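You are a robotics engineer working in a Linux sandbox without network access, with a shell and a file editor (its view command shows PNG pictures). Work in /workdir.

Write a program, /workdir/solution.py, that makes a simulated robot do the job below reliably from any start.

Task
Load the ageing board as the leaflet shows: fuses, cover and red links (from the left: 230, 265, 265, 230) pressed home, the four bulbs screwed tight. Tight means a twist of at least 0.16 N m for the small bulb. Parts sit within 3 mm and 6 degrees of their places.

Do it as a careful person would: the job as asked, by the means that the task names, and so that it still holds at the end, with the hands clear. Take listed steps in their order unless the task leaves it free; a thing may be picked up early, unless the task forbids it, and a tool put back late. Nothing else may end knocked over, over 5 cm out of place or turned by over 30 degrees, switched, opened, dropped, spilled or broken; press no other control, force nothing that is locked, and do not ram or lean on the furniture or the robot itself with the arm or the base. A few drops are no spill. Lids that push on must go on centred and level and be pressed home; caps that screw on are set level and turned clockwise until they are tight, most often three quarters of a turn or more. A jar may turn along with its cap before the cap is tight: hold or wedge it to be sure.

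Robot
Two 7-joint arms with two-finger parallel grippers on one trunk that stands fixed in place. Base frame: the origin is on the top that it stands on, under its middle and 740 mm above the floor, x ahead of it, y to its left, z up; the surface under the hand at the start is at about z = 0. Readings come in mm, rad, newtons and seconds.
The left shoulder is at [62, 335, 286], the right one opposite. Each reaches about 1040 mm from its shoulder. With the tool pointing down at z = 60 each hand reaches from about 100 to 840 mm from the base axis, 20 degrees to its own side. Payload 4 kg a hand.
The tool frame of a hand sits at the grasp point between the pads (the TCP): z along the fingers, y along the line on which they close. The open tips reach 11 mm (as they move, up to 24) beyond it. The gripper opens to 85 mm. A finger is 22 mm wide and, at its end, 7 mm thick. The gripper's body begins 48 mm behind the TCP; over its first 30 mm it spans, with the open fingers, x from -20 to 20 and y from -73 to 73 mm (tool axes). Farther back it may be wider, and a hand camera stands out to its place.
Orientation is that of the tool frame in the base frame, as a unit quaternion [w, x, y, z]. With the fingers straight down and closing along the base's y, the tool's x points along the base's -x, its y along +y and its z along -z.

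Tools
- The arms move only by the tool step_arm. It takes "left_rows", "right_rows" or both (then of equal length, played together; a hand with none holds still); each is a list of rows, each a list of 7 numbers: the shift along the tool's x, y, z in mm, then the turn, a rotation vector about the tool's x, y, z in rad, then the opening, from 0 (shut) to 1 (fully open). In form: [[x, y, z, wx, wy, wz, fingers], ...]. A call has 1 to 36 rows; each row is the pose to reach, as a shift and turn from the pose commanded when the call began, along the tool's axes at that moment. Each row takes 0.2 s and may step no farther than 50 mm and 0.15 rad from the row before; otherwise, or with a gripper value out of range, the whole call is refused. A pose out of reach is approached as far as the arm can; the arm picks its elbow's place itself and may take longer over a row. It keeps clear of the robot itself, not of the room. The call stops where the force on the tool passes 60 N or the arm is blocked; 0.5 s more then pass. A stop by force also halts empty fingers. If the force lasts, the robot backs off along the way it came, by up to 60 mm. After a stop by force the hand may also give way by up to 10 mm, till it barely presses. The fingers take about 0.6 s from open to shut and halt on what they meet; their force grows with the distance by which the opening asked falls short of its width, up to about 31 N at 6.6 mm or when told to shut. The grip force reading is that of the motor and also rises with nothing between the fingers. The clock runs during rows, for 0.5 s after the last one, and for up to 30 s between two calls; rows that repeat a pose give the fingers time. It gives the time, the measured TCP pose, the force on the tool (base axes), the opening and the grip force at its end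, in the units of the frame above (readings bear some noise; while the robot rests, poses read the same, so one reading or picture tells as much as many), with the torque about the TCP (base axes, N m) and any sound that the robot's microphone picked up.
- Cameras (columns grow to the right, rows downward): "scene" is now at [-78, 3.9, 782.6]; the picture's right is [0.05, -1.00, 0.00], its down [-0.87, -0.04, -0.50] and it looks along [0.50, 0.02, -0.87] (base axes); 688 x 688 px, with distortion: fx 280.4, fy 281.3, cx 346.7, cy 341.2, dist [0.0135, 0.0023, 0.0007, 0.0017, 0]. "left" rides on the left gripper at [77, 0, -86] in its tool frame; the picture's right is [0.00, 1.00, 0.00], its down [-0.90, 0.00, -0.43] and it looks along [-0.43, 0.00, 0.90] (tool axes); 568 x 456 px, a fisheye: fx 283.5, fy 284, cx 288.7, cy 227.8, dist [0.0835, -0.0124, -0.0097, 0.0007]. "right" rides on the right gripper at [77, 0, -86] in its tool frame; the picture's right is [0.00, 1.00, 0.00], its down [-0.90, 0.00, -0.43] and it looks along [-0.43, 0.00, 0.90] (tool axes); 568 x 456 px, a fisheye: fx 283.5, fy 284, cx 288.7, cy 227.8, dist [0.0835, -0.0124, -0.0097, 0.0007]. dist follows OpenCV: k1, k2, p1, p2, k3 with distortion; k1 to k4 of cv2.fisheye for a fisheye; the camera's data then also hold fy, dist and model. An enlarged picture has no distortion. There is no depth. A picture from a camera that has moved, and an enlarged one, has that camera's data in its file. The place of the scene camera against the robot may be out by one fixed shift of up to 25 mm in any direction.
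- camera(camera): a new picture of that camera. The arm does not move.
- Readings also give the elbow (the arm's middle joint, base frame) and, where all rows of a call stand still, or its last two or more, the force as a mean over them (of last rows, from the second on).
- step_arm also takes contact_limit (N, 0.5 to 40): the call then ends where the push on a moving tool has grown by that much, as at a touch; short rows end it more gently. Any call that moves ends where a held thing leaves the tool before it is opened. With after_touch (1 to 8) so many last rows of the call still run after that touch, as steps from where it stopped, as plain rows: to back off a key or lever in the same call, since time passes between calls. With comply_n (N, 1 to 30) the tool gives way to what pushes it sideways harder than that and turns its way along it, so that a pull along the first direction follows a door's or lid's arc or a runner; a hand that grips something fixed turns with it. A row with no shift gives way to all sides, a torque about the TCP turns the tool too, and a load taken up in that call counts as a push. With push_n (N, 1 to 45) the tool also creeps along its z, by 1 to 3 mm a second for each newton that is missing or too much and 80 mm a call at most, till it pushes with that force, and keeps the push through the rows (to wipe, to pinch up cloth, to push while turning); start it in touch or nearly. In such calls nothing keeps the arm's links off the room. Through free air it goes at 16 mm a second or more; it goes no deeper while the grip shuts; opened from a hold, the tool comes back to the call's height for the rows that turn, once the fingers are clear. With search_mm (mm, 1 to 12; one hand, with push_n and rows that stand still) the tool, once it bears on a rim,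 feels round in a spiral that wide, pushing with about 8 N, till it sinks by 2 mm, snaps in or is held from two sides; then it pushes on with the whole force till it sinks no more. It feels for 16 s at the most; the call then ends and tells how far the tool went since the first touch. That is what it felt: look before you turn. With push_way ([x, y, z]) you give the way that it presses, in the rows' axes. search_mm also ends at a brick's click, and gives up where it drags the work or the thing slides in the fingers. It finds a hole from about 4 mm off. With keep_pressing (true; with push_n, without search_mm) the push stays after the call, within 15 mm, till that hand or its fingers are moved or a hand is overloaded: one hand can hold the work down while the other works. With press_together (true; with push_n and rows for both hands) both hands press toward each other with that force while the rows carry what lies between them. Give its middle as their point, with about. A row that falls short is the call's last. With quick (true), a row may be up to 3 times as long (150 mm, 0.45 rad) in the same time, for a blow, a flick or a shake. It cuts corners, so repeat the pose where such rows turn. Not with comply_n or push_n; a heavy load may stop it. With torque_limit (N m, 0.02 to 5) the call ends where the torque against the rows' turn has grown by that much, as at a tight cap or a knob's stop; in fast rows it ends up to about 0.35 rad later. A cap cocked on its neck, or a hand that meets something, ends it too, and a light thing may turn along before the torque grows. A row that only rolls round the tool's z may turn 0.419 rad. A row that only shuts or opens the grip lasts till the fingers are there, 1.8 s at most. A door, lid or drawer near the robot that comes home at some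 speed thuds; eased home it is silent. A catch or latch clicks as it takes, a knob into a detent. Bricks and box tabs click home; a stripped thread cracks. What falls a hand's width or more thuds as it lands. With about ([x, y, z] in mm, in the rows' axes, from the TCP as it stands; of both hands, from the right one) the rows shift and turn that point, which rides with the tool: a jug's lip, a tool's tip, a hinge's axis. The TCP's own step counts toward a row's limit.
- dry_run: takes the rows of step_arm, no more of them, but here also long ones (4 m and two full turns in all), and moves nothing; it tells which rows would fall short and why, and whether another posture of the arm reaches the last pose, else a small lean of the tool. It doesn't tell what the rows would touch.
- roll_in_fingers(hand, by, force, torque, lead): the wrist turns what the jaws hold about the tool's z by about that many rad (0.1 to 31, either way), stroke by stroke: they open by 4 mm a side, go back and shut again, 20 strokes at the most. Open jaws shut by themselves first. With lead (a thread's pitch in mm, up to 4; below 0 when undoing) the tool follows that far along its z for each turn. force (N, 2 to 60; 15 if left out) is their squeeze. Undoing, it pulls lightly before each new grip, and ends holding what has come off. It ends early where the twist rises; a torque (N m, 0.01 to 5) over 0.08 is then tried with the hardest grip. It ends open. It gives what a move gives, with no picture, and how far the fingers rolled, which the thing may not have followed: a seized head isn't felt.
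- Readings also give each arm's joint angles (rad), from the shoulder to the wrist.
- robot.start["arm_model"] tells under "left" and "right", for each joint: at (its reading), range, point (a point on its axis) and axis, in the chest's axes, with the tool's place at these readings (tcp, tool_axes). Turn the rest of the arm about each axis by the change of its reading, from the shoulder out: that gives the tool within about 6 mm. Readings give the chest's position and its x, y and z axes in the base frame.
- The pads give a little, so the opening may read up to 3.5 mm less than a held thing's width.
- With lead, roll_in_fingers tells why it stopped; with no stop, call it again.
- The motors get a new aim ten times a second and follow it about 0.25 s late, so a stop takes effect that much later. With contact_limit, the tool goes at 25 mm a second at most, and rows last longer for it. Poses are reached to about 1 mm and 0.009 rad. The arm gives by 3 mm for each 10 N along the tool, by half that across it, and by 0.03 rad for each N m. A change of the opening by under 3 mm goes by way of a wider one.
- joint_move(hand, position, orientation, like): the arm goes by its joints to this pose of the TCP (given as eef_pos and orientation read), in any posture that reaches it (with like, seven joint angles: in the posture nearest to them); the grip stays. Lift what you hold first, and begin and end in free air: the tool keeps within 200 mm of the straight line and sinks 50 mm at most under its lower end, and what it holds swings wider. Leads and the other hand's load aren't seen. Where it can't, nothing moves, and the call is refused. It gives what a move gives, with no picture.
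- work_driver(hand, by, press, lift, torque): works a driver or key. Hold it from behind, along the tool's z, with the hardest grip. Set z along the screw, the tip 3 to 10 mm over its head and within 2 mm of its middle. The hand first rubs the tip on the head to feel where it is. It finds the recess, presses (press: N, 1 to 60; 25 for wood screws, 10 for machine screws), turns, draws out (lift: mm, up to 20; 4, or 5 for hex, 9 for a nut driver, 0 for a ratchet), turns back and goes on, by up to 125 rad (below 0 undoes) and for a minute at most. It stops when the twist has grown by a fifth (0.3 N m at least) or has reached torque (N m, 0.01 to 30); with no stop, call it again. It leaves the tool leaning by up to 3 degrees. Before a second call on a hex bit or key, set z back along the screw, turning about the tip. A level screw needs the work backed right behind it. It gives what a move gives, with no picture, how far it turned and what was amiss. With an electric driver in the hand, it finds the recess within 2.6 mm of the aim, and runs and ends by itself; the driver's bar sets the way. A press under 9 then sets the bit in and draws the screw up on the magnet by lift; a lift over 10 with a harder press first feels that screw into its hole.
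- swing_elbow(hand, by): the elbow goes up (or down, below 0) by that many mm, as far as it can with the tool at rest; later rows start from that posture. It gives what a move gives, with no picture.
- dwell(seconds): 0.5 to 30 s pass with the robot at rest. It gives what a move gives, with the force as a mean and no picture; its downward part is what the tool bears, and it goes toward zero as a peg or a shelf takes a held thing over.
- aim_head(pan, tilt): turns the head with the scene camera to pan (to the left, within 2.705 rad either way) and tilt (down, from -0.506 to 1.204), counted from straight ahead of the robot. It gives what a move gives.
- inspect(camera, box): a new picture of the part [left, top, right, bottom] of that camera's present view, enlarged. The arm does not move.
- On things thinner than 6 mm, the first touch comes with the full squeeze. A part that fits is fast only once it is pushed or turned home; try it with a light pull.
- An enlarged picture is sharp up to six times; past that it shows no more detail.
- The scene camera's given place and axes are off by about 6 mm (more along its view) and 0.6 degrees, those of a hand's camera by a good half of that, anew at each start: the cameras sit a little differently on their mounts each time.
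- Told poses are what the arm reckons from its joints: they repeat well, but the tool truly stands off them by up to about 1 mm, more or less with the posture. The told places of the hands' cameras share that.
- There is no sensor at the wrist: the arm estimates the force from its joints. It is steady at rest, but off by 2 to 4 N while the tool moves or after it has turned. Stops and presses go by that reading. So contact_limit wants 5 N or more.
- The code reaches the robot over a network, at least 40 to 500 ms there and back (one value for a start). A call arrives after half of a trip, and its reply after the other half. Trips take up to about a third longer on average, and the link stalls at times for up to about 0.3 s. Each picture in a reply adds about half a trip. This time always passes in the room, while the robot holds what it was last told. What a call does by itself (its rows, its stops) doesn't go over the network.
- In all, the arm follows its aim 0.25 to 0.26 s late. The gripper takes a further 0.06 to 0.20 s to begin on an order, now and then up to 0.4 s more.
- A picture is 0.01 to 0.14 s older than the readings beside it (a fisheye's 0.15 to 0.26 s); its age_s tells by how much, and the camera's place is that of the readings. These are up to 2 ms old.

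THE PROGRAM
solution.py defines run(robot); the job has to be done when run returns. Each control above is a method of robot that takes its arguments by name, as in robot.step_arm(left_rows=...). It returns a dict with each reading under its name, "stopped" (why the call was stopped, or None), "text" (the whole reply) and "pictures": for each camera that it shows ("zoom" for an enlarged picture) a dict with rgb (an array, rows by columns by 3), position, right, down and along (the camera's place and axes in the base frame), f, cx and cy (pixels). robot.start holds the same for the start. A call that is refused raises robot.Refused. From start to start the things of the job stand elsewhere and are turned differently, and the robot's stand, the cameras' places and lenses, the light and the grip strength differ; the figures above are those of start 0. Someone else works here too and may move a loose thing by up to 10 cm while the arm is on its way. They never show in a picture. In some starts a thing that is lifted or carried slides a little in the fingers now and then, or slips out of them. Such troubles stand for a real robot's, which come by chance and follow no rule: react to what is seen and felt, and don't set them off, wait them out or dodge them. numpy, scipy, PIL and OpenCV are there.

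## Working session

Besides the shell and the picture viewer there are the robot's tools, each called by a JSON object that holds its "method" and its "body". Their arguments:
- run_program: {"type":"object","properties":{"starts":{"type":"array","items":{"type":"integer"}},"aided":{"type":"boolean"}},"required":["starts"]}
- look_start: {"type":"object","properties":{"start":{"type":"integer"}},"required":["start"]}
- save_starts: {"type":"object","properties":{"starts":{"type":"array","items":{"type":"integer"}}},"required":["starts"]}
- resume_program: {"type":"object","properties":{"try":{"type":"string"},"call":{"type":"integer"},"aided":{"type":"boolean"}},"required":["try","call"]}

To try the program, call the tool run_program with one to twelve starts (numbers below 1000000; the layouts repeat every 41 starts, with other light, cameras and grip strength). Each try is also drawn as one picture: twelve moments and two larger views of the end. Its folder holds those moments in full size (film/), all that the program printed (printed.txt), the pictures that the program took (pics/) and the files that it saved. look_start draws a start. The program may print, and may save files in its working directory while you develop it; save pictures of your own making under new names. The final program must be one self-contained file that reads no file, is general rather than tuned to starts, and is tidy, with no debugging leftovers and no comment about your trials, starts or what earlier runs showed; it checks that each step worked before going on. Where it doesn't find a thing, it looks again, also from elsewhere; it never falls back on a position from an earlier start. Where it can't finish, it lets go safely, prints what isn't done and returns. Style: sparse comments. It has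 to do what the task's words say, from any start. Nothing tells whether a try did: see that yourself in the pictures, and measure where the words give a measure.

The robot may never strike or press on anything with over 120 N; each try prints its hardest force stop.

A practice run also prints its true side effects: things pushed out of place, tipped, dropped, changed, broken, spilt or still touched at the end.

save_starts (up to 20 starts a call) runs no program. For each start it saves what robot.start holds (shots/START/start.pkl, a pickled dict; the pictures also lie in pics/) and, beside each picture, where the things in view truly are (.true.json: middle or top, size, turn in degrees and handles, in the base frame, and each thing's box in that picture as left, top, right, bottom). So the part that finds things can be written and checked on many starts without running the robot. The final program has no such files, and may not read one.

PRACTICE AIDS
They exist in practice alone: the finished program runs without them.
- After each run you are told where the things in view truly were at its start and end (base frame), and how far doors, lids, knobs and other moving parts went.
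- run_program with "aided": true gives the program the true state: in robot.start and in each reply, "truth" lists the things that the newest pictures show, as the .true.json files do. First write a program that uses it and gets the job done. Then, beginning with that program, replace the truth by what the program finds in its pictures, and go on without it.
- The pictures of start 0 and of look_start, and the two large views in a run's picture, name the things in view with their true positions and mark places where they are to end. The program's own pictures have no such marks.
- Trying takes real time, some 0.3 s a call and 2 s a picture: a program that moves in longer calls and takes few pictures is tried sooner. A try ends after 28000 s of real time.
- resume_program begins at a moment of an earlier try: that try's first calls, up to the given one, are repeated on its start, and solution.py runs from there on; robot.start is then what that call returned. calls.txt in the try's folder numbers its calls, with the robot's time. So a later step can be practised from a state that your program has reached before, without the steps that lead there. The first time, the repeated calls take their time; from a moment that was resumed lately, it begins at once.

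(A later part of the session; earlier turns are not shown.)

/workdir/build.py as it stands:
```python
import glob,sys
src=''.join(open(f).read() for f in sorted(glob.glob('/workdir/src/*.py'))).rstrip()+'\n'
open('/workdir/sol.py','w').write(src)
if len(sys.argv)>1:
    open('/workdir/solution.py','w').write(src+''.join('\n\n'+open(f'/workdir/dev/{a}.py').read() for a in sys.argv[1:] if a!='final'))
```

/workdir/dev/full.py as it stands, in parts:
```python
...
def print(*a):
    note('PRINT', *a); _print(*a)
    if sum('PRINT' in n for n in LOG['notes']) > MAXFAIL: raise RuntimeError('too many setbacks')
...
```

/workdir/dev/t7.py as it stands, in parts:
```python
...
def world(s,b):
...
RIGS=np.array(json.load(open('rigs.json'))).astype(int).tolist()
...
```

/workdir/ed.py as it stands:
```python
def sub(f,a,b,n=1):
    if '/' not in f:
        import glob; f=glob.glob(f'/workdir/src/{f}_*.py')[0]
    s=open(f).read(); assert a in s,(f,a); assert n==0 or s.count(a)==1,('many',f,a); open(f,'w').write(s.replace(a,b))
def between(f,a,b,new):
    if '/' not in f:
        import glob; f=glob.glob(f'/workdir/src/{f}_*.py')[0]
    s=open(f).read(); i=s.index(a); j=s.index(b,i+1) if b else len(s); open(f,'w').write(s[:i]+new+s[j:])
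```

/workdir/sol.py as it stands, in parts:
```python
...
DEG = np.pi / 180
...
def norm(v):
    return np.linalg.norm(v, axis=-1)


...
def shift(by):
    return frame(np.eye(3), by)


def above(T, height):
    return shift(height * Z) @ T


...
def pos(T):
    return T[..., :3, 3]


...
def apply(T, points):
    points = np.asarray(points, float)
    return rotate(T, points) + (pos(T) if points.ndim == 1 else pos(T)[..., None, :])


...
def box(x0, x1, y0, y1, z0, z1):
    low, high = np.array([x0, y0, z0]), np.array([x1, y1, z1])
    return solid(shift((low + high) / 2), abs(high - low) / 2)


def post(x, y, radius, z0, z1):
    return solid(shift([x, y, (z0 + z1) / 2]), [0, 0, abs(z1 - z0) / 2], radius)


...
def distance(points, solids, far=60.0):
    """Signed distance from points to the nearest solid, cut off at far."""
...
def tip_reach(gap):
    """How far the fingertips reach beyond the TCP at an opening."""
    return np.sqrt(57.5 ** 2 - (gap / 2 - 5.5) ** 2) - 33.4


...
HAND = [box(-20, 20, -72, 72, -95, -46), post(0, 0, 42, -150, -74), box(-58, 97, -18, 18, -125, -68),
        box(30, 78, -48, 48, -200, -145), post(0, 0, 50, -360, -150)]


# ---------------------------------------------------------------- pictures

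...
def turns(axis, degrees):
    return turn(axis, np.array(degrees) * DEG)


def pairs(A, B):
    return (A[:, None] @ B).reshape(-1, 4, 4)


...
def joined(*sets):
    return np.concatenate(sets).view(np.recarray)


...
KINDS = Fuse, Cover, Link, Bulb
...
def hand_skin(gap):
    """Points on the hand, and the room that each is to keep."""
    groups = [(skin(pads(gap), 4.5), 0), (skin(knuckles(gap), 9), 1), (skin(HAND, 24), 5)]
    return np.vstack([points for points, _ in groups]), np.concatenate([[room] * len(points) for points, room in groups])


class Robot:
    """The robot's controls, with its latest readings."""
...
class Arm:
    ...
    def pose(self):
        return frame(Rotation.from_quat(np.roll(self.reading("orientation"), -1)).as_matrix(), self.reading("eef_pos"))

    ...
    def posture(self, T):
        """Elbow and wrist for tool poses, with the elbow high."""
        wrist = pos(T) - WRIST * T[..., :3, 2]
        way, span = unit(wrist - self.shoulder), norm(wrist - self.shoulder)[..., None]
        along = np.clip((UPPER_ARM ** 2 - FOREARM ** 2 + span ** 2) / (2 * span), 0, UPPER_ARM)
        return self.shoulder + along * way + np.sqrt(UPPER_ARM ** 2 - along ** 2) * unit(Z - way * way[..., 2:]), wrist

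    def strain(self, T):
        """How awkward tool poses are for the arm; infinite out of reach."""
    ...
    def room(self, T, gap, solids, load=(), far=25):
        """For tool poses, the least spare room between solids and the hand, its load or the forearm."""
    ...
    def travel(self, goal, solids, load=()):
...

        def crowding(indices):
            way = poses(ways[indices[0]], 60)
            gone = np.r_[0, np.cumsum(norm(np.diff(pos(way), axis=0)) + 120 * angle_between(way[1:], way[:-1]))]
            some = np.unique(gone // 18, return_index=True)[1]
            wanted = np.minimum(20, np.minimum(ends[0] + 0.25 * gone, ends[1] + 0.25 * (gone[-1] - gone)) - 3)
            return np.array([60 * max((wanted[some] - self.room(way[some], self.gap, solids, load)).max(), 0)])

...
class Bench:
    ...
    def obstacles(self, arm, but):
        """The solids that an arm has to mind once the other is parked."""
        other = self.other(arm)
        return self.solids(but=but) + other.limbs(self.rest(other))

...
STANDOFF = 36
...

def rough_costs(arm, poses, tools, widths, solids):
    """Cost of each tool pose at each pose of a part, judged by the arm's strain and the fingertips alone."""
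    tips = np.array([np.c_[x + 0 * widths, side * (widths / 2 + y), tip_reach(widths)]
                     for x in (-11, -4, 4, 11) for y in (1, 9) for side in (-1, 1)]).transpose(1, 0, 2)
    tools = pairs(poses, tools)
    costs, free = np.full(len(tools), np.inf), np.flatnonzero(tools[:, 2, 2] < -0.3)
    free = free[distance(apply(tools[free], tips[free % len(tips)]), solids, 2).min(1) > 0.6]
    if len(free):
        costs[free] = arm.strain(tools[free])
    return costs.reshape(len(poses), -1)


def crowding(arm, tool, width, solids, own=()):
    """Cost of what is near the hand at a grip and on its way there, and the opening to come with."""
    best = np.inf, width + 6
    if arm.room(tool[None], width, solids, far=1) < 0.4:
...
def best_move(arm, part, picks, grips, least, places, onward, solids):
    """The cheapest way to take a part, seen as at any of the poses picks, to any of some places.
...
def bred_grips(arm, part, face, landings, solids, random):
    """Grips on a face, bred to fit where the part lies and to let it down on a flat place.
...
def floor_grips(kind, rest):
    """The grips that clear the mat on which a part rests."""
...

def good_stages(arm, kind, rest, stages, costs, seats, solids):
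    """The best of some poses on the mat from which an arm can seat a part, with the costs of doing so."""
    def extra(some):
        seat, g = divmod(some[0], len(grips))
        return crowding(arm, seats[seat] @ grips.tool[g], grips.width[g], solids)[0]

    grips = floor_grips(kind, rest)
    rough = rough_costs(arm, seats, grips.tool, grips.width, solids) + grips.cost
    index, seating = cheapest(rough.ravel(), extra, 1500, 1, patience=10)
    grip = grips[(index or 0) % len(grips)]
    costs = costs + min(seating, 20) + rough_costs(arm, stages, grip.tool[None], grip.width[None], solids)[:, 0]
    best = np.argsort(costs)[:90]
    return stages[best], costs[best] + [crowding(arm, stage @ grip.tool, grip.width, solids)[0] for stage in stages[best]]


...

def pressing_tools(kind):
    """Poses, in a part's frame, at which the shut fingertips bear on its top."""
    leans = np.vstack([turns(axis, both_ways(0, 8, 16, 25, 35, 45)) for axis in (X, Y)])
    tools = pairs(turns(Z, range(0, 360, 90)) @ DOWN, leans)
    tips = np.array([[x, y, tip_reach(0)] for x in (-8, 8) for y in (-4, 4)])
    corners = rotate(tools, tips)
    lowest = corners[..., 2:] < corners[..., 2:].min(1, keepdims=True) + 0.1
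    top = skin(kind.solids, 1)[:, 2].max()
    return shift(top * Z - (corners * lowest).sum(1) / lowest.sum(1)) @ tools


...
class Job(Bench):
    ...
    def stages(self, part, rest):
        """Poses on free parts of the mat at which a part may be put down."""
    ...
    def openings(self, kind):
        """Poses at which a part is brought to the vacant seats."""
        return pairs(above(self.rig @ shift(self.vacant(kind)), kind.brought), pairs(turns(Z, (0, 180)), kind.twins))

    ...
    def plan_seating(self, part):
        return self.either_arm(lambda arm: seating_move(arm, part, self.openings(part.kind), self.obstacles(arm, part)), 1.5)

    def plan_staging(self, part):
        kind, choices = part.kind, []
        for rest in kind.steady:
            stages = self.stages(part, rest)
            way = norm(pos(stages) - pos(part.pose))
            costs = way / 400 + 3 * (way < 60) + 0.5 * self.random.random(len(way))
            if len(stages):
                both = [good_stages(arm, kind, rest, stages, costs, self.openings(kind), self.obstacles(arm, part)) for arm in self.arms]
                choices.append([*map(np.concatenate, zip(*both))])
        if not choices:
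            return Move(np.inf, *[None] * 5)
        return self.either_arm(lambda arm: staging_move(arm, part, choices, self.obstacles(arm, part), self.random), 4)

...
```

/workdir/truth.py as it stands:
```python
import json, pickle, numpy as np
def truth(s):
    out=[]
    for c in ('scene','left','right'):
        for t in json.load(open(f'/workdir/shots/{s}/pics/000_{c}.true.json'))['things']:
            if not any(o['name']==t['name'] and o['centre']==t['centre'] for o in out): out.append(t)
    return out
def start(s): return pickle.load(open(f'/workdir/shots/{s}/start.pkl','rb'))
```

```bash
cd /workdir && cat dev/t7.py; echo -----; cat dev/t13.py; echo ------; cat dev/log.py; echo -----; cat dev/full.py; echo ----; cat n.sh; cat ed.py; ls; ls runs 2>/dev/null | tail
```

```text
from t5 import *
import sol,json
from truth import truth
def rig_of(s):
    S=start(s)
    class Q: start=S
    b=Bench(Robot(Q)); p=S['pictures']['scene']; v=View(p,told_pose(p),[]); hs=[View(S['pictures'][c],told_pose(S['pictures'][c]),[]) for c in('left','right')]
    P=shift([[x,y,0] for x in(245,295) for y in range(-180,621,50)])
    return pos(P[likeness(RIG_OUTLINE,P,[v]+hs,9).argmax()]).tolist()
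def world(s,b):
    b.rig=shift(RIGS[s]); b.leaflet=b.rig@shift([280,0,0])
    for t in truth(s):
        k=kind_of(t['name']); T=shift(t['centre'])@turn(Z,(t.get('yaw',0)+90)*DEG)
        if 'leaflet' in t['name']: b.leaflet=level(T)
        if not k: continue
        if k is Link and t['tilt']>20: T=T@turn(Y,np.pi/2)
        if k is Bulb and t['tilt']>5:
            c=[shift(t['centre'])@turn(Z,a*DEG)@turn(X,t['tilt']*DEG) for a in (range(0,360,5) if abs(t['tilt']-90)>3 else [s*70])]
            T=max(c,key=lambda T:distance(skin(placed(T@shift(18.5*Z),k.solids),6),b.fixtures()[8:]).min().clip(None,0)-.1*abs(distance(skin(placed(T@shift(18.5*Z),k.solids[:2]),6),b.fixtures()[8:]).min()))
        b.loose.append(Part(k,T@shift(-MID[k]*Z),1,True))
def one(s):
    class Q: start=start(s)
    b=Job(Robot(Q)); world(s,b); out=f'{s} {RIGS[s][:2]}: '; tm=0
    for k in KINDS:
        for p in [p for p in b.loose if p.kind is k]:
            t0=time.time(); r=k.entry if k is Fuse else k.lodge
            m,d=b.plan_seating(p),True
            if m.cost>7:
                m2=b.plan_staging(p)
                if m2.cost+2<m.cost: m,d=m2,False
            tm=max(tm,time.time()-t0)
            if m.cost>999: out+=f'\n   NONE {k.name} {pos(p.pose).round()} '; b.loose.remove(p); continue
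            lean=[int(np.arccos(-(T@m.grip.tool)[2,2].clip(-1,1))/DEG+.5) for T in(m.pick,m.place)]
            if m.cost>7 or not d: out+=f"{k.name[0]}{m.arm.name[0].upper()}{m.grip.width:.0f}{'' if d else 'STAGE'}{pos(p.pose)[:2].astype(int) if m.cost>10 else ''}{lean}={m.cost:.0f} "
            b.loose.remove(p); p.pose=above(m.place,-r) if d else b.rig@shift(b.vacant(k)[0]); b.seated.append(p)
    sc=[round(min(a.strain(b.rig@shift(x)@Bulb.twins@Bulb.grips[0].tool).min() for a in b.arms)) for x in Bulb.seats]
    return out+f' t{tm:.0f} '+(str(sc) if max(sc)>1 else '')
if not os.path.exists('rigs.json'): json.dump([rig_of(s) for s in range(41)],open('rigs.json','w'))
RIGS=np.array(json.load(open('rigs.json'))).astype(int).tolist()
if __name__=='__main__':
    import multiprocessing as mp
    for r in mp.Pool(2).imap(one,list(map(int,sys.argv[1:])) or range(41)): print(r,flush=True)
-----
from t7 import *
g0=sol.good_stages; b0=sol.bred_grips
def g(arm,k,rest,*a):
    r=g0(arm,k,rest,*a); print('  stages',arm.name,rest,np.isfinite(r[1]).sum(),r[1].min().round(1)); return r
def bg(arm,p,f,*a):
    r=b0(arm,p,f,*a); T=p.pose@r[0].aim; print('  bred',arm.name,f.width,'g',r[0].cost[0].round(1),'land',r[1][0].round(1),'strain',arm.strain(T)[0].round(1),'room',arm.room(T[:1],f.width,a[1]).round(1),'lean',round(np.arccos(-T[0,2,2])/DEG),'ok',sum(crowding(arm,t,f.width,a[1],p.solids)[0]<99 for t in T)); return r
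sol.good_stages=g; sol.bred_grips=bg
for a in sys.argv[1:]:
    s,x,y=map(int,a.split(','))
    class Q: start=start(s)
    b=Job(Robot(Q)); world(s,b); p=min(b.loose,key=lambda p:norm(pos(p.pose)[:2]-[x,y])); k=p.kind
    b.loose=[q for q in b.loose if KINDS.index(q.kind)>KINDS.index(k) or q is p]
    print(a,b.plan_seating(p).cost,b.plan_staging(p).cost)
------
import pickle, time, traceback
np.set_printoptions(suppress=True, precision=2, linewidth=200)
LOG = dict(calls=[], views=[], notes=[], truth=[])
def note(*a):
    LOG['notes'].append(f"[{len(LOG['calls'])} v{len(LOG['views'])-1}] " + ' '.join(str(x) for x in a))
_call = Robot.call
def call(self, control, **k):
    r = _call(self, control, **k)
    LOG['calls'].append(dict(name=control, args={a: (len(b), b[-1]) if 'rows' in a else b for a, b in k.items()},
        r={a: b for a, b in r.items() if a not in ('pictures', 'text')}, cpu=time.process_time(), wall=time.time()))
    if control == 'roll_in_fingers' or 'search_mm' in k: LOG['calls'][-1]['text'] = r['text']
    if control == 'swing_elbow': note('SWING', k)
    return r
Robot.call = call
def logged(f):
    def g(self, *a, **k):
        v = f(self, *a, **k); v.n = len(LOG['views'])
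        LOG['views'].append(dict(picture={a: b for a, b in v.picture.items() if a != 'rgb'}, jpg=cv2.imencode('.jpg', v.picture['rgb'], [1, 97, cv2.IMWRITE_JPEG_SAMPLING_FACTOR, 0x111111])[1],
            pose=v.pose, screens=v.screens, tool=v.tool, blue=v.blue, call=len(LOG['calls']), cam=getattr(self, 'name', 'scene')))
        return v
    return g
Arm.look = logged(Arm.look); Bench.scene = logged(Bench.scene)
def spy(name, show):
    f = globals()[name]
    def g(*a, **k):
        r = f(*a, **k); note(name, show(r)); return r
    globals()[name] = g
def six(T): return np.r_[pos(T), turn_of(T) / DEG].round(1).tolist()
spy('sight_rig', lambda r: (six(r[0]), round(float(r[1]), 2)))
spy('align', lambda r: (six(r[0]), (r[1] * [1, 1, 1, 1e3, 1e3, 1e3]).round(1).tolist())); spy('find_leaflet', lambda r: (six(r[0]), r[1]))
def guarded(main):
    def run(robot):
        t = time.time(); LOG['start'] = {a: b for a, b in robot.start.items() if a != 'pictures'}
        try: main(robot)
        except Exception: note('CRASH', traceback.format_exc()[-700:])
        note('wall', round(time.time() - t), 'cpu', round(time.process_time()))
        pickle.dump(LOG, open('out.pkl', 'wb')); open('notes.txt', 'w').write('\n'.join(LOG['notes']) + '\n')
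    return run
-----
def mspy(cls, name, show=None, pre=None):
    f = getattr(cls, name)
    def g(self, *a, **k):
        if pre: note(name + '>', pre(self, *a, **k))
        r = f(self, *a, **k)
        if show: note(name, show(self, r, *a))
        return r
    setattr(cls, name, g)
def pstr(p): return f"{p.kind.name}{six(p.pose)} {p.agree:.2f}{'S' if p.sure else ''}"
def lean(T): return int(np.arccos(np.clip(-T[2, 2], -1, 1)) / DEG + .5)
mspy(Bench, 'record', lambda s, r, *a: '; '.join(pstr(p) for p in r))
mspy(Bench, 'examine', pre=lambda s, p: pstr(p))
mspy(Job, 'pick', lambda s, r, p, m: f"gap {m.arm.gap} {pstr(p)} hold {six(s.hold)}", lambda s, p, m: pstr(p))
mspy(Job, 'sight_hold', lambda s, r, a: f"{six(s.hold)} gap {a.gap} mount {pos(a.mount).round(2)}")
mspy(Job, 'sight_board', lambda s, r, *a: six(inv(s.rig) @ r))
for n in ('centre', 'press_home', 'screw', 'confirm', 'recover', 'put_down', 'survey', 'release'):
    if hasattr(Job, n): mspy(Job, n, pre=lambda *a, **k: '')
mspy(Arm, 'lower', lambda s, r, *a: f"short {r:.1f} at {pos(s.pose)} F {s.reading('contact_force')}")
mspy(Arm, 'press', lambda s, r, *a: f"{a} at {pos(s.pose)} F {s.reading('contact_force')} {r.get('heard')} {r['stopped']}")
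for n in ('plan_seating', 'plan_staging'): mspy(Job, n, lambda s, m, p: m.cost < 999 and f"{m.arm.name} cost {m.cost:.1f} g{m.grip.cost:.1f} w{m.grip.width} open {m.opening} lean {lean(m.pick @ m.grip.tool)},{lean(m.place @ m.grip.tool)} to {pos(m.place).round()}")
_fit = fit
import sys
def fit(edges, guess, *a, **k):
    r = _fit(edges, guess, *a, **k); f = sys._getframe(1); who = f.f_code.co_name
    if who.startswith('<'): who = f.f_back.f_code.co_name
    if who in ('approach', 'sits', 'sight_hold', 'sight_board'): note('  fit', who, (pos(r[0]) - pos(guess)).round(1), round(angle_between(r[0], guess) / DEG, 1), r[1])
    return r
_print = print
def print(*a):
    note('PRINT', *a); _print(*a)
    if sum('PRINT' in n for n in LOG['notes']) > MAXFAIL: raise RuntimeError('too many setbacks')
MAXFAIL, MAXWALL = 9, 2700
_call2 = Robot.call
def call2(self, *a, **k):
    if LOG['calls'] and LOG['calls'][-1]['wall'] - LOG['calls'][0]['wall'] > MAXWALL: raise RuntimeError('too long')
    return _call2(self, *a, **k)
Robot.call = call2
mspy(Arm, 'untwist', pre=lambda s: s.reading('joint angles'))
_travel = Arm.travel
def travel(self, goal, solids, load=()):
    try: _travel(self, goal, solids, load)
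    except Setback as e:
        LOG.setdefault('ways', []).append((self.name, len(LOG['calls']), goal, solids, load)); note('TRAVEL', e, six(goal)); raise
Arm.travel = travel
run = guarded(run)
----
#!/bin/bash
# n.sh RUN START FROM TO [width] [exclude-regex]
awk -v a=$3 -v b=$4 '{n=substr($1,2)+0; if(n>=a&&n<=b||$1!~/^\[/)print}' runs/$(printf %03d $1)_start$2/notes.txt | grep -Ev "sight_rig|align|leaflet|\] sight_board|release>|recover>${6:+|$6}" | sed 's/-0\.0\b/0/g; s/\b0\.0\b/0/g; s/\.0\b//g; s/, / /g; s/  */ /g' | cut -c1-${5:-130}
def sub(f,a,b,n=1):
    if '/' not in f:
        import glob; f=glob.glob(f'/workdir/src/{f}_*.py')[0]
    s=open(f).read(); assert a in s,(f,a); assert n==0 or s.count(a)==1,('many',f,a); open(f,'w').write(s.replace(a,b))
def between(f,a,b,new):
    if '/' not in f:
        import glob; f=glob.glob(f'/workdir/src/{f}_*.py')[0]
    s=open(f).read(); i=s.index(a); j=s.index(b,i+1) if b else len(s); open(f,'w').write(s[:i]+new+s[j:])
build.py
dev
ed.py
mont.py
n.sh
pics
rigs.json
runs
shots
show.py
sol.py
solution.py
src
start0
truth.py
v
vv.py
013_start2
013_start20
013_start24
013_start6
014_start12
014_start17
014_start25
014_start26
014_start36
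014_start6
```

```bash
cd /workdir && cat > dev/t14.py <<'EOF'
from t7 import *
for a in sys.argv[1:]:
    s,x,y=map(int,a.split(','))
    class Q: start=start(s)
    b=Job(Robot(Q)); world(s,b); p=min(b.loose,key=lambda p:norm(pos(p.pose)[:2]-[x,y])); k=p.kind
    b.loose=[q for q in b.loose if KINDS.index(q.kind)>KINDS.index(k) or q is p]
    print(a, RIGS[s], k.name, pos(p.pose))
    for rest in k.steady:
        st=b.stages(p,rest); grips=floor_grips(k,rest)
        print(' rest',rest,'stages',len(st),'grips',len(grips))
        for arm in b.arms:
            solids=b.obstacles(arm,p); seats=b.openings(k)
            rough=rough_costs(arm,seats,grips.tool,grips.width,solids)+grips.cost
            rs=rough_costs(arm,st,grips.tool,grips.width,solids)
            ok=np.flatnonzero(np.isfinite(rough.min(0))&np.isfinite(rs.min(0)))
            print('  ',arm.name,'usable grips',len(ok))
            for g in ok[np.argsort((rough.min(0)+rs.min(0))[ok])][:4]:
                G=grips[g]; i=rough[:,g].argmin(); js=np.argsort(rs[:,g])[:20]
                print('     w',G.width,'gc',round(G.cost,1),'lean',round(np.arccos(-G.tool[2,2])/DEG),round(np.arccos(-(k.rests[rest]@G.tool)[2,2])/DEG),'seat',rough[i,g].round(1),round(crowding(arm,seats[i]@G.tool,G.width,solids)[0],1),'stage',rs[js[0],g].round(1),np.isfinite(rs[:,g]).sum(),[round(crowding(arm,st[j]@G.tool,G.width,solids)[0],1) for j in js[:6]], arm.room((st[js[0]]@G.tool)[None],G.width,solids).round(1))
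EOF
cd dev && python3 t14.py 13,18,-227 36,222,98 25,423,-131
```

```text
13,18,-227 [245, 20, 0] link [  18. -227.   26.]
 rest 1 stages 166 grips 114
   left usable grips 28
     w 30.0 gc 1.5 lean 60 30 seat 3.0 inf stage 0.8 25 [inf, np.float64(0.0), np.float64(0.0), np.float64(0.0), np.float64(0.0), np.float64(0.0)] [-9.]
     w 30.0 gc 2.4 lean 55 35 seat 3.9 inf stage 1.2 11 [inf, np.float64(0.0), np.float64(0.0), np.float64(0.0), np.float64(0.0), np.float64(0.0)] [-6.5]
     w 30.0 gc 2.1 lean 45 45 seat 3.3 inf stage 2.5 4 [np.float64(inf), inf, inf, inf, inf, inf] [1.6]
     w 30.0 gc 2.3 lean 50 40 seat 3.6 inf stage 2.3 6 [np.float64(0.0), np.float64(2.0), inf, np.float64(0.0), np.float64(0.3), inf] [2.]
   right usable grips 28
     w 30.0 gc 1.5 lean 60 30 seat 3.0 inf stage 0.8 44 [np.float64(0.0), np.float64(0.0), np.float64(0.0), inf, inf, inf] [1.]
     w 30.0 gc 2.4 lean 55 35 seat 3.9 inf stage 0.9 37 [inf, np.float64(0.0), np.float64(0.1), inf, np.float64(0.0), np.float64(0.0)] [-15.3]
     w 30.0 gc 2.3 lean 50 40 seat 3.6 inf stage 1.4 25 [inf, np.float64(0.0), inf, np.float64(0.0), np.float64(0.0), np.float64(0.1)] [-8.2]
     w 30.0 gc 2.4 lean 50 40 seat 3.7 inf stage 1.5 25 [inf, inf, np.float64(0.0), np.float64(0.0), np.float64(0.0), np.float64(0.1)] [-7.8]
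 rest 2 stages 167 grips 223
   left usable grips 45
     w 13.0 gc 0.3 lean 60 30 seat 2.1 inf stage 0.8 30 [inf, np.float64(0.0), np.float64(0.0), np.float64(0.0), np.float64(0.0), np.float64(0.0)] [-4.8]
     w 13.0 gc 0.3 lean 55 35 seat 2.0 inf stage 1.2 12 [inf, np.float64(0.0), np.float64(0.0), np.float64(0.0), np.float64(0.0), np.float64(0.0)] [-8.7]
     w 13.0 gc 0.7 lean 60 30 seat 2.5 inf stage 0.8 28 [inf, np.float64(0.0), np.float64(0.0), np.float64(0.0), np.float64(0.0), np.float64(0.0)] [-8.2]
     w 13.0 gc 0.9 lean 60 30 seat 2.7 inf stage 0.8 30 [inf, np.float64(0.0), np.float64(0.0), np.float64(0.0), np.float64(0.0), np.float64(0.0)] [-6.]
   right usable grips 48
     w 13.0 gc 0.3 lean 55 35 seat 2.1 inf stage 0.9 38 [inf, np.float64(0.0), np.float64(0.0), np.float64(0.1), inf, np.float64(0.0)] [-16.4]
     w 13.0 gc 0.3 lean 60 30 seat 2.5 inf stage 0.8 48 [np.float64(0.0), np.float64(0.0), inf, np.float64(0.0), inf, inf] [8.6]
     w 13.0 gc 0.3 lean 50 40 seat 1.9 inf stage 1.4 25 [inf, np.float64(0.0), inf, np.float64(0.0), np.float64(0.0), np.float64(0.0)] [-8.]
     w 13.0 gc 0.7 lean 55 35 seat 2.5 inf stage 0.9 37 [inf, np.float64(0.0), np.float64(0.0), inf, np.float64(0.1), np.float64(0.0)] [-19.]
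36,222,98 [295, 470, 0] link [222.34  98.11  15.  ]
 rest 1 stages 246 grips 114
   left usable grips 28
     w 30.0 gc 1.5 lean 60 30 seat 3.0 inf stage 0.8 56 [np.float64(0.0), np.float64(0.0), np.float64(0.0), np.float64(0.0), inf, np.float64(0.0)] [1.]
     w 30.0 gc 2.4 lean 55 35 seat 3.9 inf stage 1.0 41 [inf, np.float64(0.0), inf, np.float64(0.0), np.float64(0.0), np.float64(0.0)] [-1.6]
     w 30.0 gc 2.3 lean 50 40 seat 3.6 inf stage 1.3 25 [np.float64(0.0), inf, np.float64(0.0), np.float64(0.0), inf, inf] [2.]
     w 30.0 gc 2.4 lean 50 40 seat 3.7 inf stage 1.3 25 [np.float64(0.0), inf, np.float64(0.0), np.float64(0.0), inf, inf] [1.6]
   right usable grips 37
     w 30.0 gc 1.5 lean 60 30 seat 6.1 inf stage 0.8 26 [np.float64(0.0), np.float64(0.0), np.float64(0.0), np.float64(0.0), np.float64(0.0), inf] [1.]
     w 30.0 gc 1.5 lean 60 30 seat 7.1 inf stage 0.8 33 [np.float64(0.0), np.float64(0.0), np.float64(0.0), np.float64(0.0), np.float64(0.0), np.float64(0.0)] [1.]
     w 30.0 gc 2.4 lean 55 35 seat 6.8 inf stage 1.1 26 [np.float64(0.0), np.float64(0.0), np.float64(0.0), inf, inf, np.float64(0.0)] [2.5]
     w 30.0 gc 2.3 lean 50 40 seat 6.3 inf stage 1.7 25 [np.float64(0.0), np.float64(2.1), inf, np.float64(2.0), inf, inf] [2.]
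 rest 2 stages 247 grips 223
   left usable grips 50
     w 13.0 gc 0.3 lean 60 30 seat 1.8 inf stage 0.8 57 [np.float64(0.0), np.float64(0.0), np.float64(0.0), np.float64(0.0), inf, np.float64(inf)] [8.6]
     w 13.0 gc 0.3 lean 55 35 seat 1.7 inf stage 1.0 41 [inf, np.float64(0.0), inf, np.float64(0.0), np.float64(0.0), np.float64(0.0)] [-4.7]
     w 13.0 gc 0.3 lean 50 40 seat 1.6 inf stage 1.3 24 [np.float64(0.0), inf, np.float64(0.0), np.float64(0.0), inf, inf] [7.2]
     w 13.0 gc 0.7 lean 60 30 seat 2.3 inf stage 0.8 56 [np.float64(0.0), np.float64(0.0), np.float64(0.0), np.float64(0.0), inf, np.float64(0.0)] [2.2]
   right usable grips 18
     w 13.0 gc 0.0 lean 45 45 seat 3.4 0.4 stage 1.2 32 [inf, inf, np.float64(0.0), inf, inf, inf] [-7.]
     w 13.0 gc 1.7 lean 40 50 seat 3.4 0.1 stage 1.3 27 [inf, inf, inf, np.float64(0.0), inf, inf] [-5.4]
     w 13.0 gc 0.3 lean 45 45 seat 3.7 0.1 stage 1.2 32 [inf, inf, inf, np.float64(0.0), inf, inf] [-6.]
     w 13.0 gc 0.3 lean 50 40 seat 3.8 0.0 stage 1.0 34 [inf, inf, inf, np.float64(0.0), inf, np.float64(0.4)] [-3.6]
25,423,-131 [295, -30, 0] link [ 423.34 -131.16    7.  ]
 rest 1 stages 152 grips 114
   left usable grips 8
     w 30.0 gc 1.5 lean 60 30 seat 3.1 inf stage 1.7 35 [np.float64(inf), np.float64(0.0), np.float64(0.0), np.float64(0.0), np.float64(0.0), np.float64(0.0)] [1.]
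     w 30.0 gc 2.4 lean 55 35 seat 3.9 inf stage 2.4 18 [np.float64(0.0), np.float64(inf), np.float64(0.0), np.float64(0.0), np.float64(0.0), np.float64(0.0)] [2.5]
     w 30.0 gc 2.3 lean 50 40 seat 3.6 inf stage 2.9 5 [np.float64(0.0), inf, inf, np.float64(0.0), inf, inf] [2.]
     w 30.0 gc 2.4 lean 50 40 seat 3.7 inf stage 2.8 6 [np.float64(0.0), np.float64(0.0), np.float64(inf), inf, np.float64(0.0), inf] [1.6]
   right usable grips 28
     w 30.0 gc 1.5 lean 60 30 seat 3.0 inf stage 0.8 42 [np.float64(0.0), np.float64(0.0), np.float64(0.0), np.float64(0.0), np.float64(0.0), inf] [1.]
     w 30.0 gc 2.3 lean 50 40 seat 3.6 inf stage 1.2 35 [inf, np.float64(0.0), np.float64(0.0), np.float64(0.0), inf, np.float64(0.0)] [-11.4]
     w 30.0 gc 2.4 lean 55 35 seat 3.9 inf stage 0.9 41 [np.float64(0.0), np.float64(0.0), np.float64(0.1), inf, inf, np.float64(0.0)] [2.5]
     w 30.0 gc 2.4 lean 50 40 seat 3.7 inf stage 1.1 35 [inf, np.float64(0.0), np.float64(0.0), np.float64(0.0), inf, np.float64(0.0)] [-11.5]
 rest 2 stages 152 grips 223
   left usable grips 18
     w 13.0 gc 0.3 lean 60 30 seat 2.2 inf stage 1.6 41 [np.float64(inf), np.float64(0.0), np.float64(0.0), np.float64(0.0), np.float64(0.0), np.float64(0.0)] [8.6]
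     w 13.0 gc 0.3 lean 55 35 seat 1.9 inf stage 2.4 18 [np.float64(inf), np.float64(0.0), np.float64(0.0), np.float64(0.0), np.float64(0.0), np.float64(0.0)] [7.2]
     w 13.0 gc 0.7 lean 60 30 seat 2.6 inf stage 1.7 37 [np.float64(inf), np.float64(0.0), np.float64(0.0), np.float64(0.0), np.float64(0.0), np.float64(0.0)] [2.2]
     w 13.0 gc 0.9 lean 60 30 seat 2.9 inf stage 1.6 41 [np.float64(inf), np.float64(0.0), np.float64(0.0), np.float64(0.0), np.float64(0.0), np.float64(0.0)] [8.5]
   right usable grips 49
     w 13.0 gc 0.3 lean 55 35 seat 1.7 inf stage 0.9 40 [np.float64(0.0), np.float64(0.0), np.float64(0.0), inf, inf, np.float64(0.0)] [7.9]
     w 13.0 gc 0.3 lean 60 30 seat 1.9 inf stage 0.8 42 [np.float64(0.0), np.float64(0.0), np.float64(0.0), np.float64(0.0), np.float64(0.0), inf] [8.6]
     w 13.0 gc 0.0 lean 45 45 seat 1.2 inf stage 1.5 28 [np.float64(0.0), np.float64(0.0), inf, inf, np.float64(0.1), inf] [3.7]
     w 13.0 gc 0.3 lean 50 40 seat 1.6 inf stage 1.1 35 [inf, np.float64(0.0), np.float64(0.0), np.float64(0.0), inf, np.float64(0.0)] [-8.6]
```

```bash
cd /workdir && cat > dev/why.py <<'EOF'
from t7 import *
def why(arm,tool,width,solids):
    pts,kept=hand_skin(round(width)); P=apply(tool,pts); d=np.array([distance(P,[s],40)-kept for s in solids]); i,j=np.unravel_index(d.argmin(),d.shape)
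    fore=np.linspace(*arm.posture(tool),8); f=np.array([distance(fore,[s],120)-65 for s in solids]); 
    way = np.array([above(tool, 32), tool, above(tool, 3), *(tool @ shift(-STANDOFF * k * Z) for k in (0.3, 0.6, 1))])
    return f"hand {d.min():.0f} pt {pts[j].round()} solid {i} at {pos(solids[i][:16].reshape(4,4)).round()} | fore {f.min():.0f} solid {f.min(1).argmin()} | strain {arm.strain(way).round(1)} dir {tool[:3,2].round(2)} x {tool[:3,0].round(2)}"
EOF
cat > dev/t14.py <<'EOF'
from why import *
for a in sys.argv[1:]:
    s,x,y=map(int,a.split(','))
    class Q: start=start(s)
    b=Job(Robot(Q)); world(s,b); p=min(b.loose,key=lambda p:norm(pos(p.pose)[:2]-[x,y])); k=p.kind
    b.loose=[q for q in b.loose if KINDS.index(q.kind)>KINDS.index(k) or q is p]
    print(a, RIGS[s], k.name, pos(p.pose))
    for rest in k.steady:
        st=b.stages(p,rest); grips=floor_grips(k,rest)
        for arm in b.arms:
            solids=b.obstacles(arm,p); seats=b.openings(k)
            rough=rough_costs(arm,seats,grips.tool,grips.width,solids)+grips.cost
            o=np.argsort(rough.ravel()); o=o[np.isfinite(rough.ravel()[o])]
            ex=np.array([crowding(arm,seats[n//len(grips)]@grips.tool[n%len(grips)],grips.width[n%len(grips)],solids)[0] for n in o])
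            print(' rest',rest,arm.name,'rough ok',len(o),'exact ok',np.isfinite(ex).sum(), (rough.ravel()[o]+ex).min(initial=99).round(1))
            for n in o[:2]:
                print('      ',why(arm,seats[n//len(grips)]@grips.tool[n%len(grips)],grips.width[n%len(grips)],solids))
EOF
cd dev && python3 t14.py 13,18,-227 36,222,98 25,423,-131
```

```text
13,18,-227 [245, 20, 0] link [  18. -227.   26.]
 rest 1 left rough ok 196 exact ok 40 2.8
       hand 3 pt [  7. -22.  23.] solid 10 at [187.  20.  40.] | fore 55 solid 0 | strain [0.8 0.8 0.8 0.8 0.8 0.8] dir [-0.5   0.   -0.87] x [ 0.87 -0.   -0.5 ]
       hand 3 pt [  7. -22.  23.] solid 10 at [187.  20.  40.] | fore 55 solid 0 | strain [0.8 0.8 0.8 0.8 0.8 0.8] dir [-0.5   0.   -0.87] x [ 0.87 -0.   -0.5 ]
 rest 1 right rough ok 213 exact ok 40 2.8
       hand 3 pt [  7. -22.  23.] solid 10 at [187.  20.  40.] | fore 55 solid 0 | strain [0.8 0.8 0.8 0.8 0.8 0.8] dir [-0.5   0.   -0.87] x [ 0.87 -0.   -0.5 ]
       hand 3 pt [  7. -15.  23.] solid 10 at [187.  20.  40.] | fore 55 solid 0 | strain [0.8 0.8 0.8 0.8 0.8 0.8] dir [-0.5   0.   -0.87] x [ 0.87 -0.   -0.5 ]
 rest 2 left rough ok 155 exact ok 81 0.9
       hand 2 pt [11. -6. 24.] solid 10 at [187.  20.  40.] | fore 55 solid 0 | strain [0.8 0.8 0.8 0.8 0.9 0.9] dir [ 0.    0.5  -0.87] x [-0.   -0.87 -0.5 ]
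       hand 2 pt [11. -6. 24.] solid 10 at [187.  20.  40.] | fore 55 solid 0 | strain [1.  1.  1.  1.  1.  1.1] dir [ 0.    0.57 -0.82] x [-0.   -0.82 -0.57]
 rest 2 right rough ok 140 exact ok 68 1.0
       hand 2 pt [11. -6. 24.] solid 10 at [187.  20.  40.] | fore 55 solid 0 | strain [1. 1. 1. 1. 1. 1.] dir [-0.   -0.5  -0.87] x [ 0.    0.87 -0.5 ]
       hand 2 pt [11. -6. 24.] solid 10 at [187.  20.  40.] | fore 55 solid 0 | strain [1.  1.  1.  1.1 1.1 1.1] dir [-0.   -0.5  -0.87] x [ 0.    0.87 -0.5 ]
36,222,98 [295, 470, 0] link [222.34  98.11  15.  ]
 rest 1 left rough ok 140 exact ok 64 2.8
       hand 3 pt [  7. -22.  23.] solid 10 at [237. 470.  40.] | fore 55 solid 0 | strain [0.8 0.8 0.8 0.8 0.8 0.8] dir [-0.5   0.   -0.87] x [ 0.87 -0.   -0.5 ]
       hand 3 pt [  7. -22.  23.] solid 10 at [237. 470.  40.] | fore 55 solid 0 | strain [0.8 0.8 0.8 0.8 0.8 0.8] dir [-0.5   0.   -0.87] x [ 0.87 -0.   -0.5 ]
 rest 1 right rough ok 37 exact ok 0 99.0
       hand -65 pt [   0.    0. -360.] solid 105 at [ 26. 389. 485.] | fore -106 solid 105 | strain [3.4 3.3 3.3 3.3 3.4 3.4] dir [ 0.5   0.   -0.87] x [-0.87  0.   -0.5 ]
       hand -57 pt [  28.  -41. -267.] solid 4 at [ 60. 330. 276.] | fore -107 solid 105 | strain [3.5 3.5 3.5 3.5 3.5 3.6] dir [ 0.57  0.   -0.82] x [-0.82  0.   -0.57]
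 rest 2 left rough ok 223 exact ok 125 0.8
       hand 2 pt [11. -6. 24.] solid 10 at [237. 470.  40.] | fore 55 solid 0 | strain [0.8 0.8 0.8 0.8 0.8 0.8] dir [-0.   -0.5  -0.87] x [ 0.    0.87 -0.5 ]
       hand 2 pt [11. -6. 24.] solid 10 at [237. 470.  40.] | fore 55 solid 0 | strain [0.8 0.8 0.8 0.8 0.8 0.8] dir [-0.   -0.5  -0.87] x [ 0.    0.87 -0.5 ]
 rest 2 right rough ok 21 exact ok 18 3.4
       hand 1 pt [-11.  -6.  24.] solid 10 at [237. 470.  40.] | fore 51 solid 4 | strain [2.8 3.3 3.3 3.4 3.5 3.6] dir [ 0.    0.71 -0.71] x [0.   0.71 0.71]
       hand 3 pt [-11.  -6.  24.] solid 10 at [237. 470.  40.] | fore 47 solid 4 | strain [1.3 1.7 1.7 1.8 1.8 1.8] dir [ 0.    0.64 -0.77] x [0.   0.77 0.64]
25,423,-131 [295, -30, 0] link [ 423.34 -131.16    7.  ]
 rest 1 left rough ok 198 exact ok 55 2.8
       hand 3 pt [  7. -22.  23.] solid 10 at [237. -30.  40.] | fore 55 solid 0 | strain [0.8 0.8 0.8 0.8 0.8 0.8] dir [-0.5   0.   -0.87] x [ 0.87 -0.   -0.5 ]
       hand 3 pt [  7. -22.  23.] solid 10 at [237. -30.  40.] | fore 55 solid 0 | strain [0.8 0.8 0.8 0.8 0.8 0.8] dir [-0.5   0.   -0.87] x [ 0.87 -0.   -0.5 ]
 rest 1 right rough ok 189 exact ok 51 2.8
       hand 3 pt [  7. -22.  23.] solid 10 at [237. -30.  40.] | fore 55 solid 0 | strain [0.8 0.8 0.8 0.8 0.8 0.8] dir [-0.5   0.   -0.87] x [ 0.87 -0.   -0.5 ]
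       hand 3 pt [  7. -22.  23.] solid 10 at [237. -30.  40.] | fore 55 solid 0 | strain [0.8 0.8 0.8 0.8 0.8 0.8] dir [-0.5   0.   -0.87] x [ 0.87 -0.   -0.5 ]
 rest 2 left rough ok 126 exact ok 81 0.8
       hand 2 pt [11. -6. 24.] solid 10 at [237. -30.  40.] | fore 55 solid 0 | strain [0.8 0.8 0.8 0.8 0.8 0.8] dir [ 0.    0.5  -0.87] x [-0.   -0.87 -0.5 ]
       hand 2 pt [11. -6. 24.] solid 10 at [237. -30.  40.] | fore 55 solid 0 | strain [0.9 0.9 0.9 0.9 0.9 0.9] dir [ 0.    0.5  -0.87] x [-0.   -0.87 -0.5 ]
 rest 2 right rough ok 154 exact ok 102 0.8
       hand 2 pt [11. -6. 24.] solid 10 at [237. -30.  40.] | fore 55 solid 0 | strain [0.8 0.8 0.8 0.8 0.8 0.8] dir [-0.   -0.5  -0.87] x [ 0.    0.87 -0.5 ]
       hand 2 pt [11. -6. 24.] solid 10 at [237. -30.  40.] | fore 55 solid 0 | strain [0.8 0.8 0.8 0.8 0.8 0.8] dir [-0.   -0.5  -0.87] x [ 0.    0.87 -0.5 ]
```

```bash
cd /workdir && cat > /tmp/e.py <<'EOF'
from ed import *
between('h','def rough_costs','def crowding','''def rough_costs(arm, poses, tools, widths, solids):
    """Cost of each tool pose at each pose of a part, judged by the arm's strain, the fingertips and a few balls."""
    tips = np.array([np.c_[x + 0 * widths, side * (widths / 2 + y), tip_reach(widths)]
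                     for x in (-11, -4, 4, 11) for y in (1, 9) for side in (-1, 1)]).transpose(1, 0, 2)
    tools = pairs(poses, tools)
    costs, free = np.full(len(tools), np.inf), np.flatnonzero(tools[:, 2, 2] < -0.3)
    free = free[distance(apply(tools[free], tips[free % len(tips)]), solids, 2).min(1) > 0.6]
    for *middle, radius in HAND_BALLS:
        free = free[distance(apply(tools[free], middle), solids, radius + 7) > radius + 6]
    if len(free):
        costs[free] = arm.strain(tools[free])
    return costs.reshape(len(poses), -1)


''')
sub('b','''        box(30, 78, -48, 48, -200, -145), post(0, 0, 50, -360, -150)]
''','''        box(30, 78, -48, 48, -200, -145), post(0, 0, 50, -360, -150)]
HAND_BALLS = [(0, 0, -335, 54), (0, 0, -255, 50), (0, 0, -185, 52), (0, 0, -105, 44), (84, 0, -84, 20), (-44, 0, -84, 20),
              (0, -56, -62, 22), (0, 56, -62, 22), (54, -24, -170, 28), (54, 24, -170, 28)]
''')
between('h','def good_stages','def pressing_tools','''def onward_costs(arm, kind, rest, stages, seats, solids):
    """What it costs an arm to seat a part from each of some poses on the mat."""
    grips = floor_grips(kind, rest)
    seating = rough_costs(arm, seats, grips.tool, grips.width, solids).min(0) + grips.cost
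    order = np.argsort(seating)
    best = order[np.unique(grips.tool[order, :3, :3].round(2) + 0, axis=0, return_index=True)[1]]
    return (rough_costs(arm, stages, grips.tool[best], grips.width[best], solids) + seating[best]).min(1, initial=20)


def staging_move(arm, part, choices, solids, random):
    """The best move to a stage. Each choice gives stages for one way of resting, and their costs."""
    landings = [(shift(-pos(stages[0]) * [1, 1, 0]) @ stages[0], onward.min()) for stages, onward in choices]
    grips, least = zip(*(bred_grips(arm, part, face, landings, solids, random) for face in part.kind.faces))
    return best_move(arm, part, part.pose[None], joined(*grips), np.concatenate(least), *map(np.concatenate, zip(*choices)), solids)


''')
between('i','            if len(stages):\n                both','        if not choices','''            if len(stages):
                both = [onward_costs(arm, kind, rest, stages, self.openings(kind), self.obstacles(arm, part)) for arm in self.arms]
                choices.append((pairs(stages, turns(Z, (0, 180))), np.repeat(costs + np.min(both, 0), 2)))
''')
EOF
python3 /tmp/e.py 2>&1 || (cp /tmp/e.py e_tmp.py && python3 e_tmp.py; rm e_tmp.py); python3 build.py log full; cat > dev/t13.py <<'EOF'
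from t7 import *
g0=sol.onward_costs; b0=sol.bred_grips
def g(arm,k,rest,*a):
    t=time.time(); r=g0(arm,k,rest,*a); print('  stages',arm.name,rest,(r<20).sum(),len(r),r.min().round(1),round(time.time()-t,1)); return r
def bg(arm,p,f,*a):
    r=b0(arm,p,f,*a); T=p.pose@r[0].aim; print('  bred',arm.name,f.width,'g',r[0].cost[0].round(1),'land',r[1][0].round(1),'strain',arm.strain(T)[0].round(1),'room',arm.room(T[:1],f.width,a[1]).round(1),'lean',round(np.arccos(-T[0,2,2])/DEG),'ok',sum(crowding(arm,t,f.width,a[1],p.solids)[0]<99 for t in T)); return r
sol.onward_costs=g; sol.bred_grips=bg
for a in sys.argv[1:]:
    s,x,y=map(int,a.split(','))
    class Q: start=start(s)
    b=Job(Robot(Q)); world(s,b); p=min(b.loose,key=lambda p:norm(pos(p.pose)[:2]-[x,y])); k=p.kind
    b.loose=[q for q in b.loose if KINDS.index(q.kind)>KINDS.index(k) or q is p]
    print(a,b.plan_seating(p).cost,b.plan_staging(p).cost)
EOF
cd dev && python3 t13.py 13,18,-227 36,222,98 25,423,-131 25,482,-409
```

```text
  stages left 1 5 166 7.4 0.2
  stages right 1 31 166 5.6 0.1
  stages left 2 2 167 4.2 0.2
  stages right 2 9 167 3.7 0.1
  bred right 13 g 5.9 land 6.0 strain 3.3 room [-47.8] lean 74 ok 0
  bred right 30 g 2.4 land 8.5 strain 2.6 room [3.9] lean 50 ok 50
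  bred left 13 g 2.0 land 6.2 strain inf room [-55.7] lean 64 ok 0
  bred left 30 g 3.2 land 8.6 strain 1.6 room [3.9] lean 44 ok 57
13,18,-227 inf 15.164494340328073
  stages left 1 40 246 5.5 0.1
  stages right 1 0 246 20.0 0.1
  stages left 2 42 247 3.0 0.1
  stages right 2 20 247 4.5 0.1
  bred right 13 g 6.3 land 25.4 strain inf room [-26.8] lean 81 ok 0
  bred right 30 g 1.0 land 7.5 strain 0.0 room [4.5] lean 1 ok 60
  bred left 13 g 6.6 land 22.4 strain 8.0 room [-26.9] lean 81 ok 0
  bred left 30 g 1.1 land 7.6 strain 0.1 room [6.2] lean 4 ok 60
36,222,98 inf 8.924877467336835
  stages left 1 32 152 6.2 0.0
  stages right 1 25 152 6.2 0.0
  stages left 2 0 152 20.0 0.0
  stages right 2 25 152 3.0 0.0
  bred right 13 g 7.7 land 25.2 strain inf room [-29.9] lean 82 ok 0
  bred right 30 g 1.9 land 7.3 strain 0.1 room [3.6] lean 4 ok 60
  bred left 13 g 7.5 land 23.7 strain 4.9 room [-29.7] lean 80 ok 0
  bred left 30 g 1.5 land 7.2 strain 0.6 room [4.] lean 1 ok 60
25,423,-131 inf 9.317551185159786
  stages left 0 120 120 0.0 0.1
  stages right 0 86 120 0.0 0.1
  bred right 38 g 2.0 land 1.8 strain 0.7 room [-2.8] lean 14 ok 0
  bred right 10.3 g 4.0 land 4.2 strain 0.7 room [-9.] lean 10 ok 0
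  bred left 38 g 2.5 land 2.1 strain 2.7 room [-8.3] lean 27 ok 0
  bred left 10.3 g 5.8 land 5.3 strain 3.9 room [1.3] lean 57 ok 54
25,482,-409 inf inf
```

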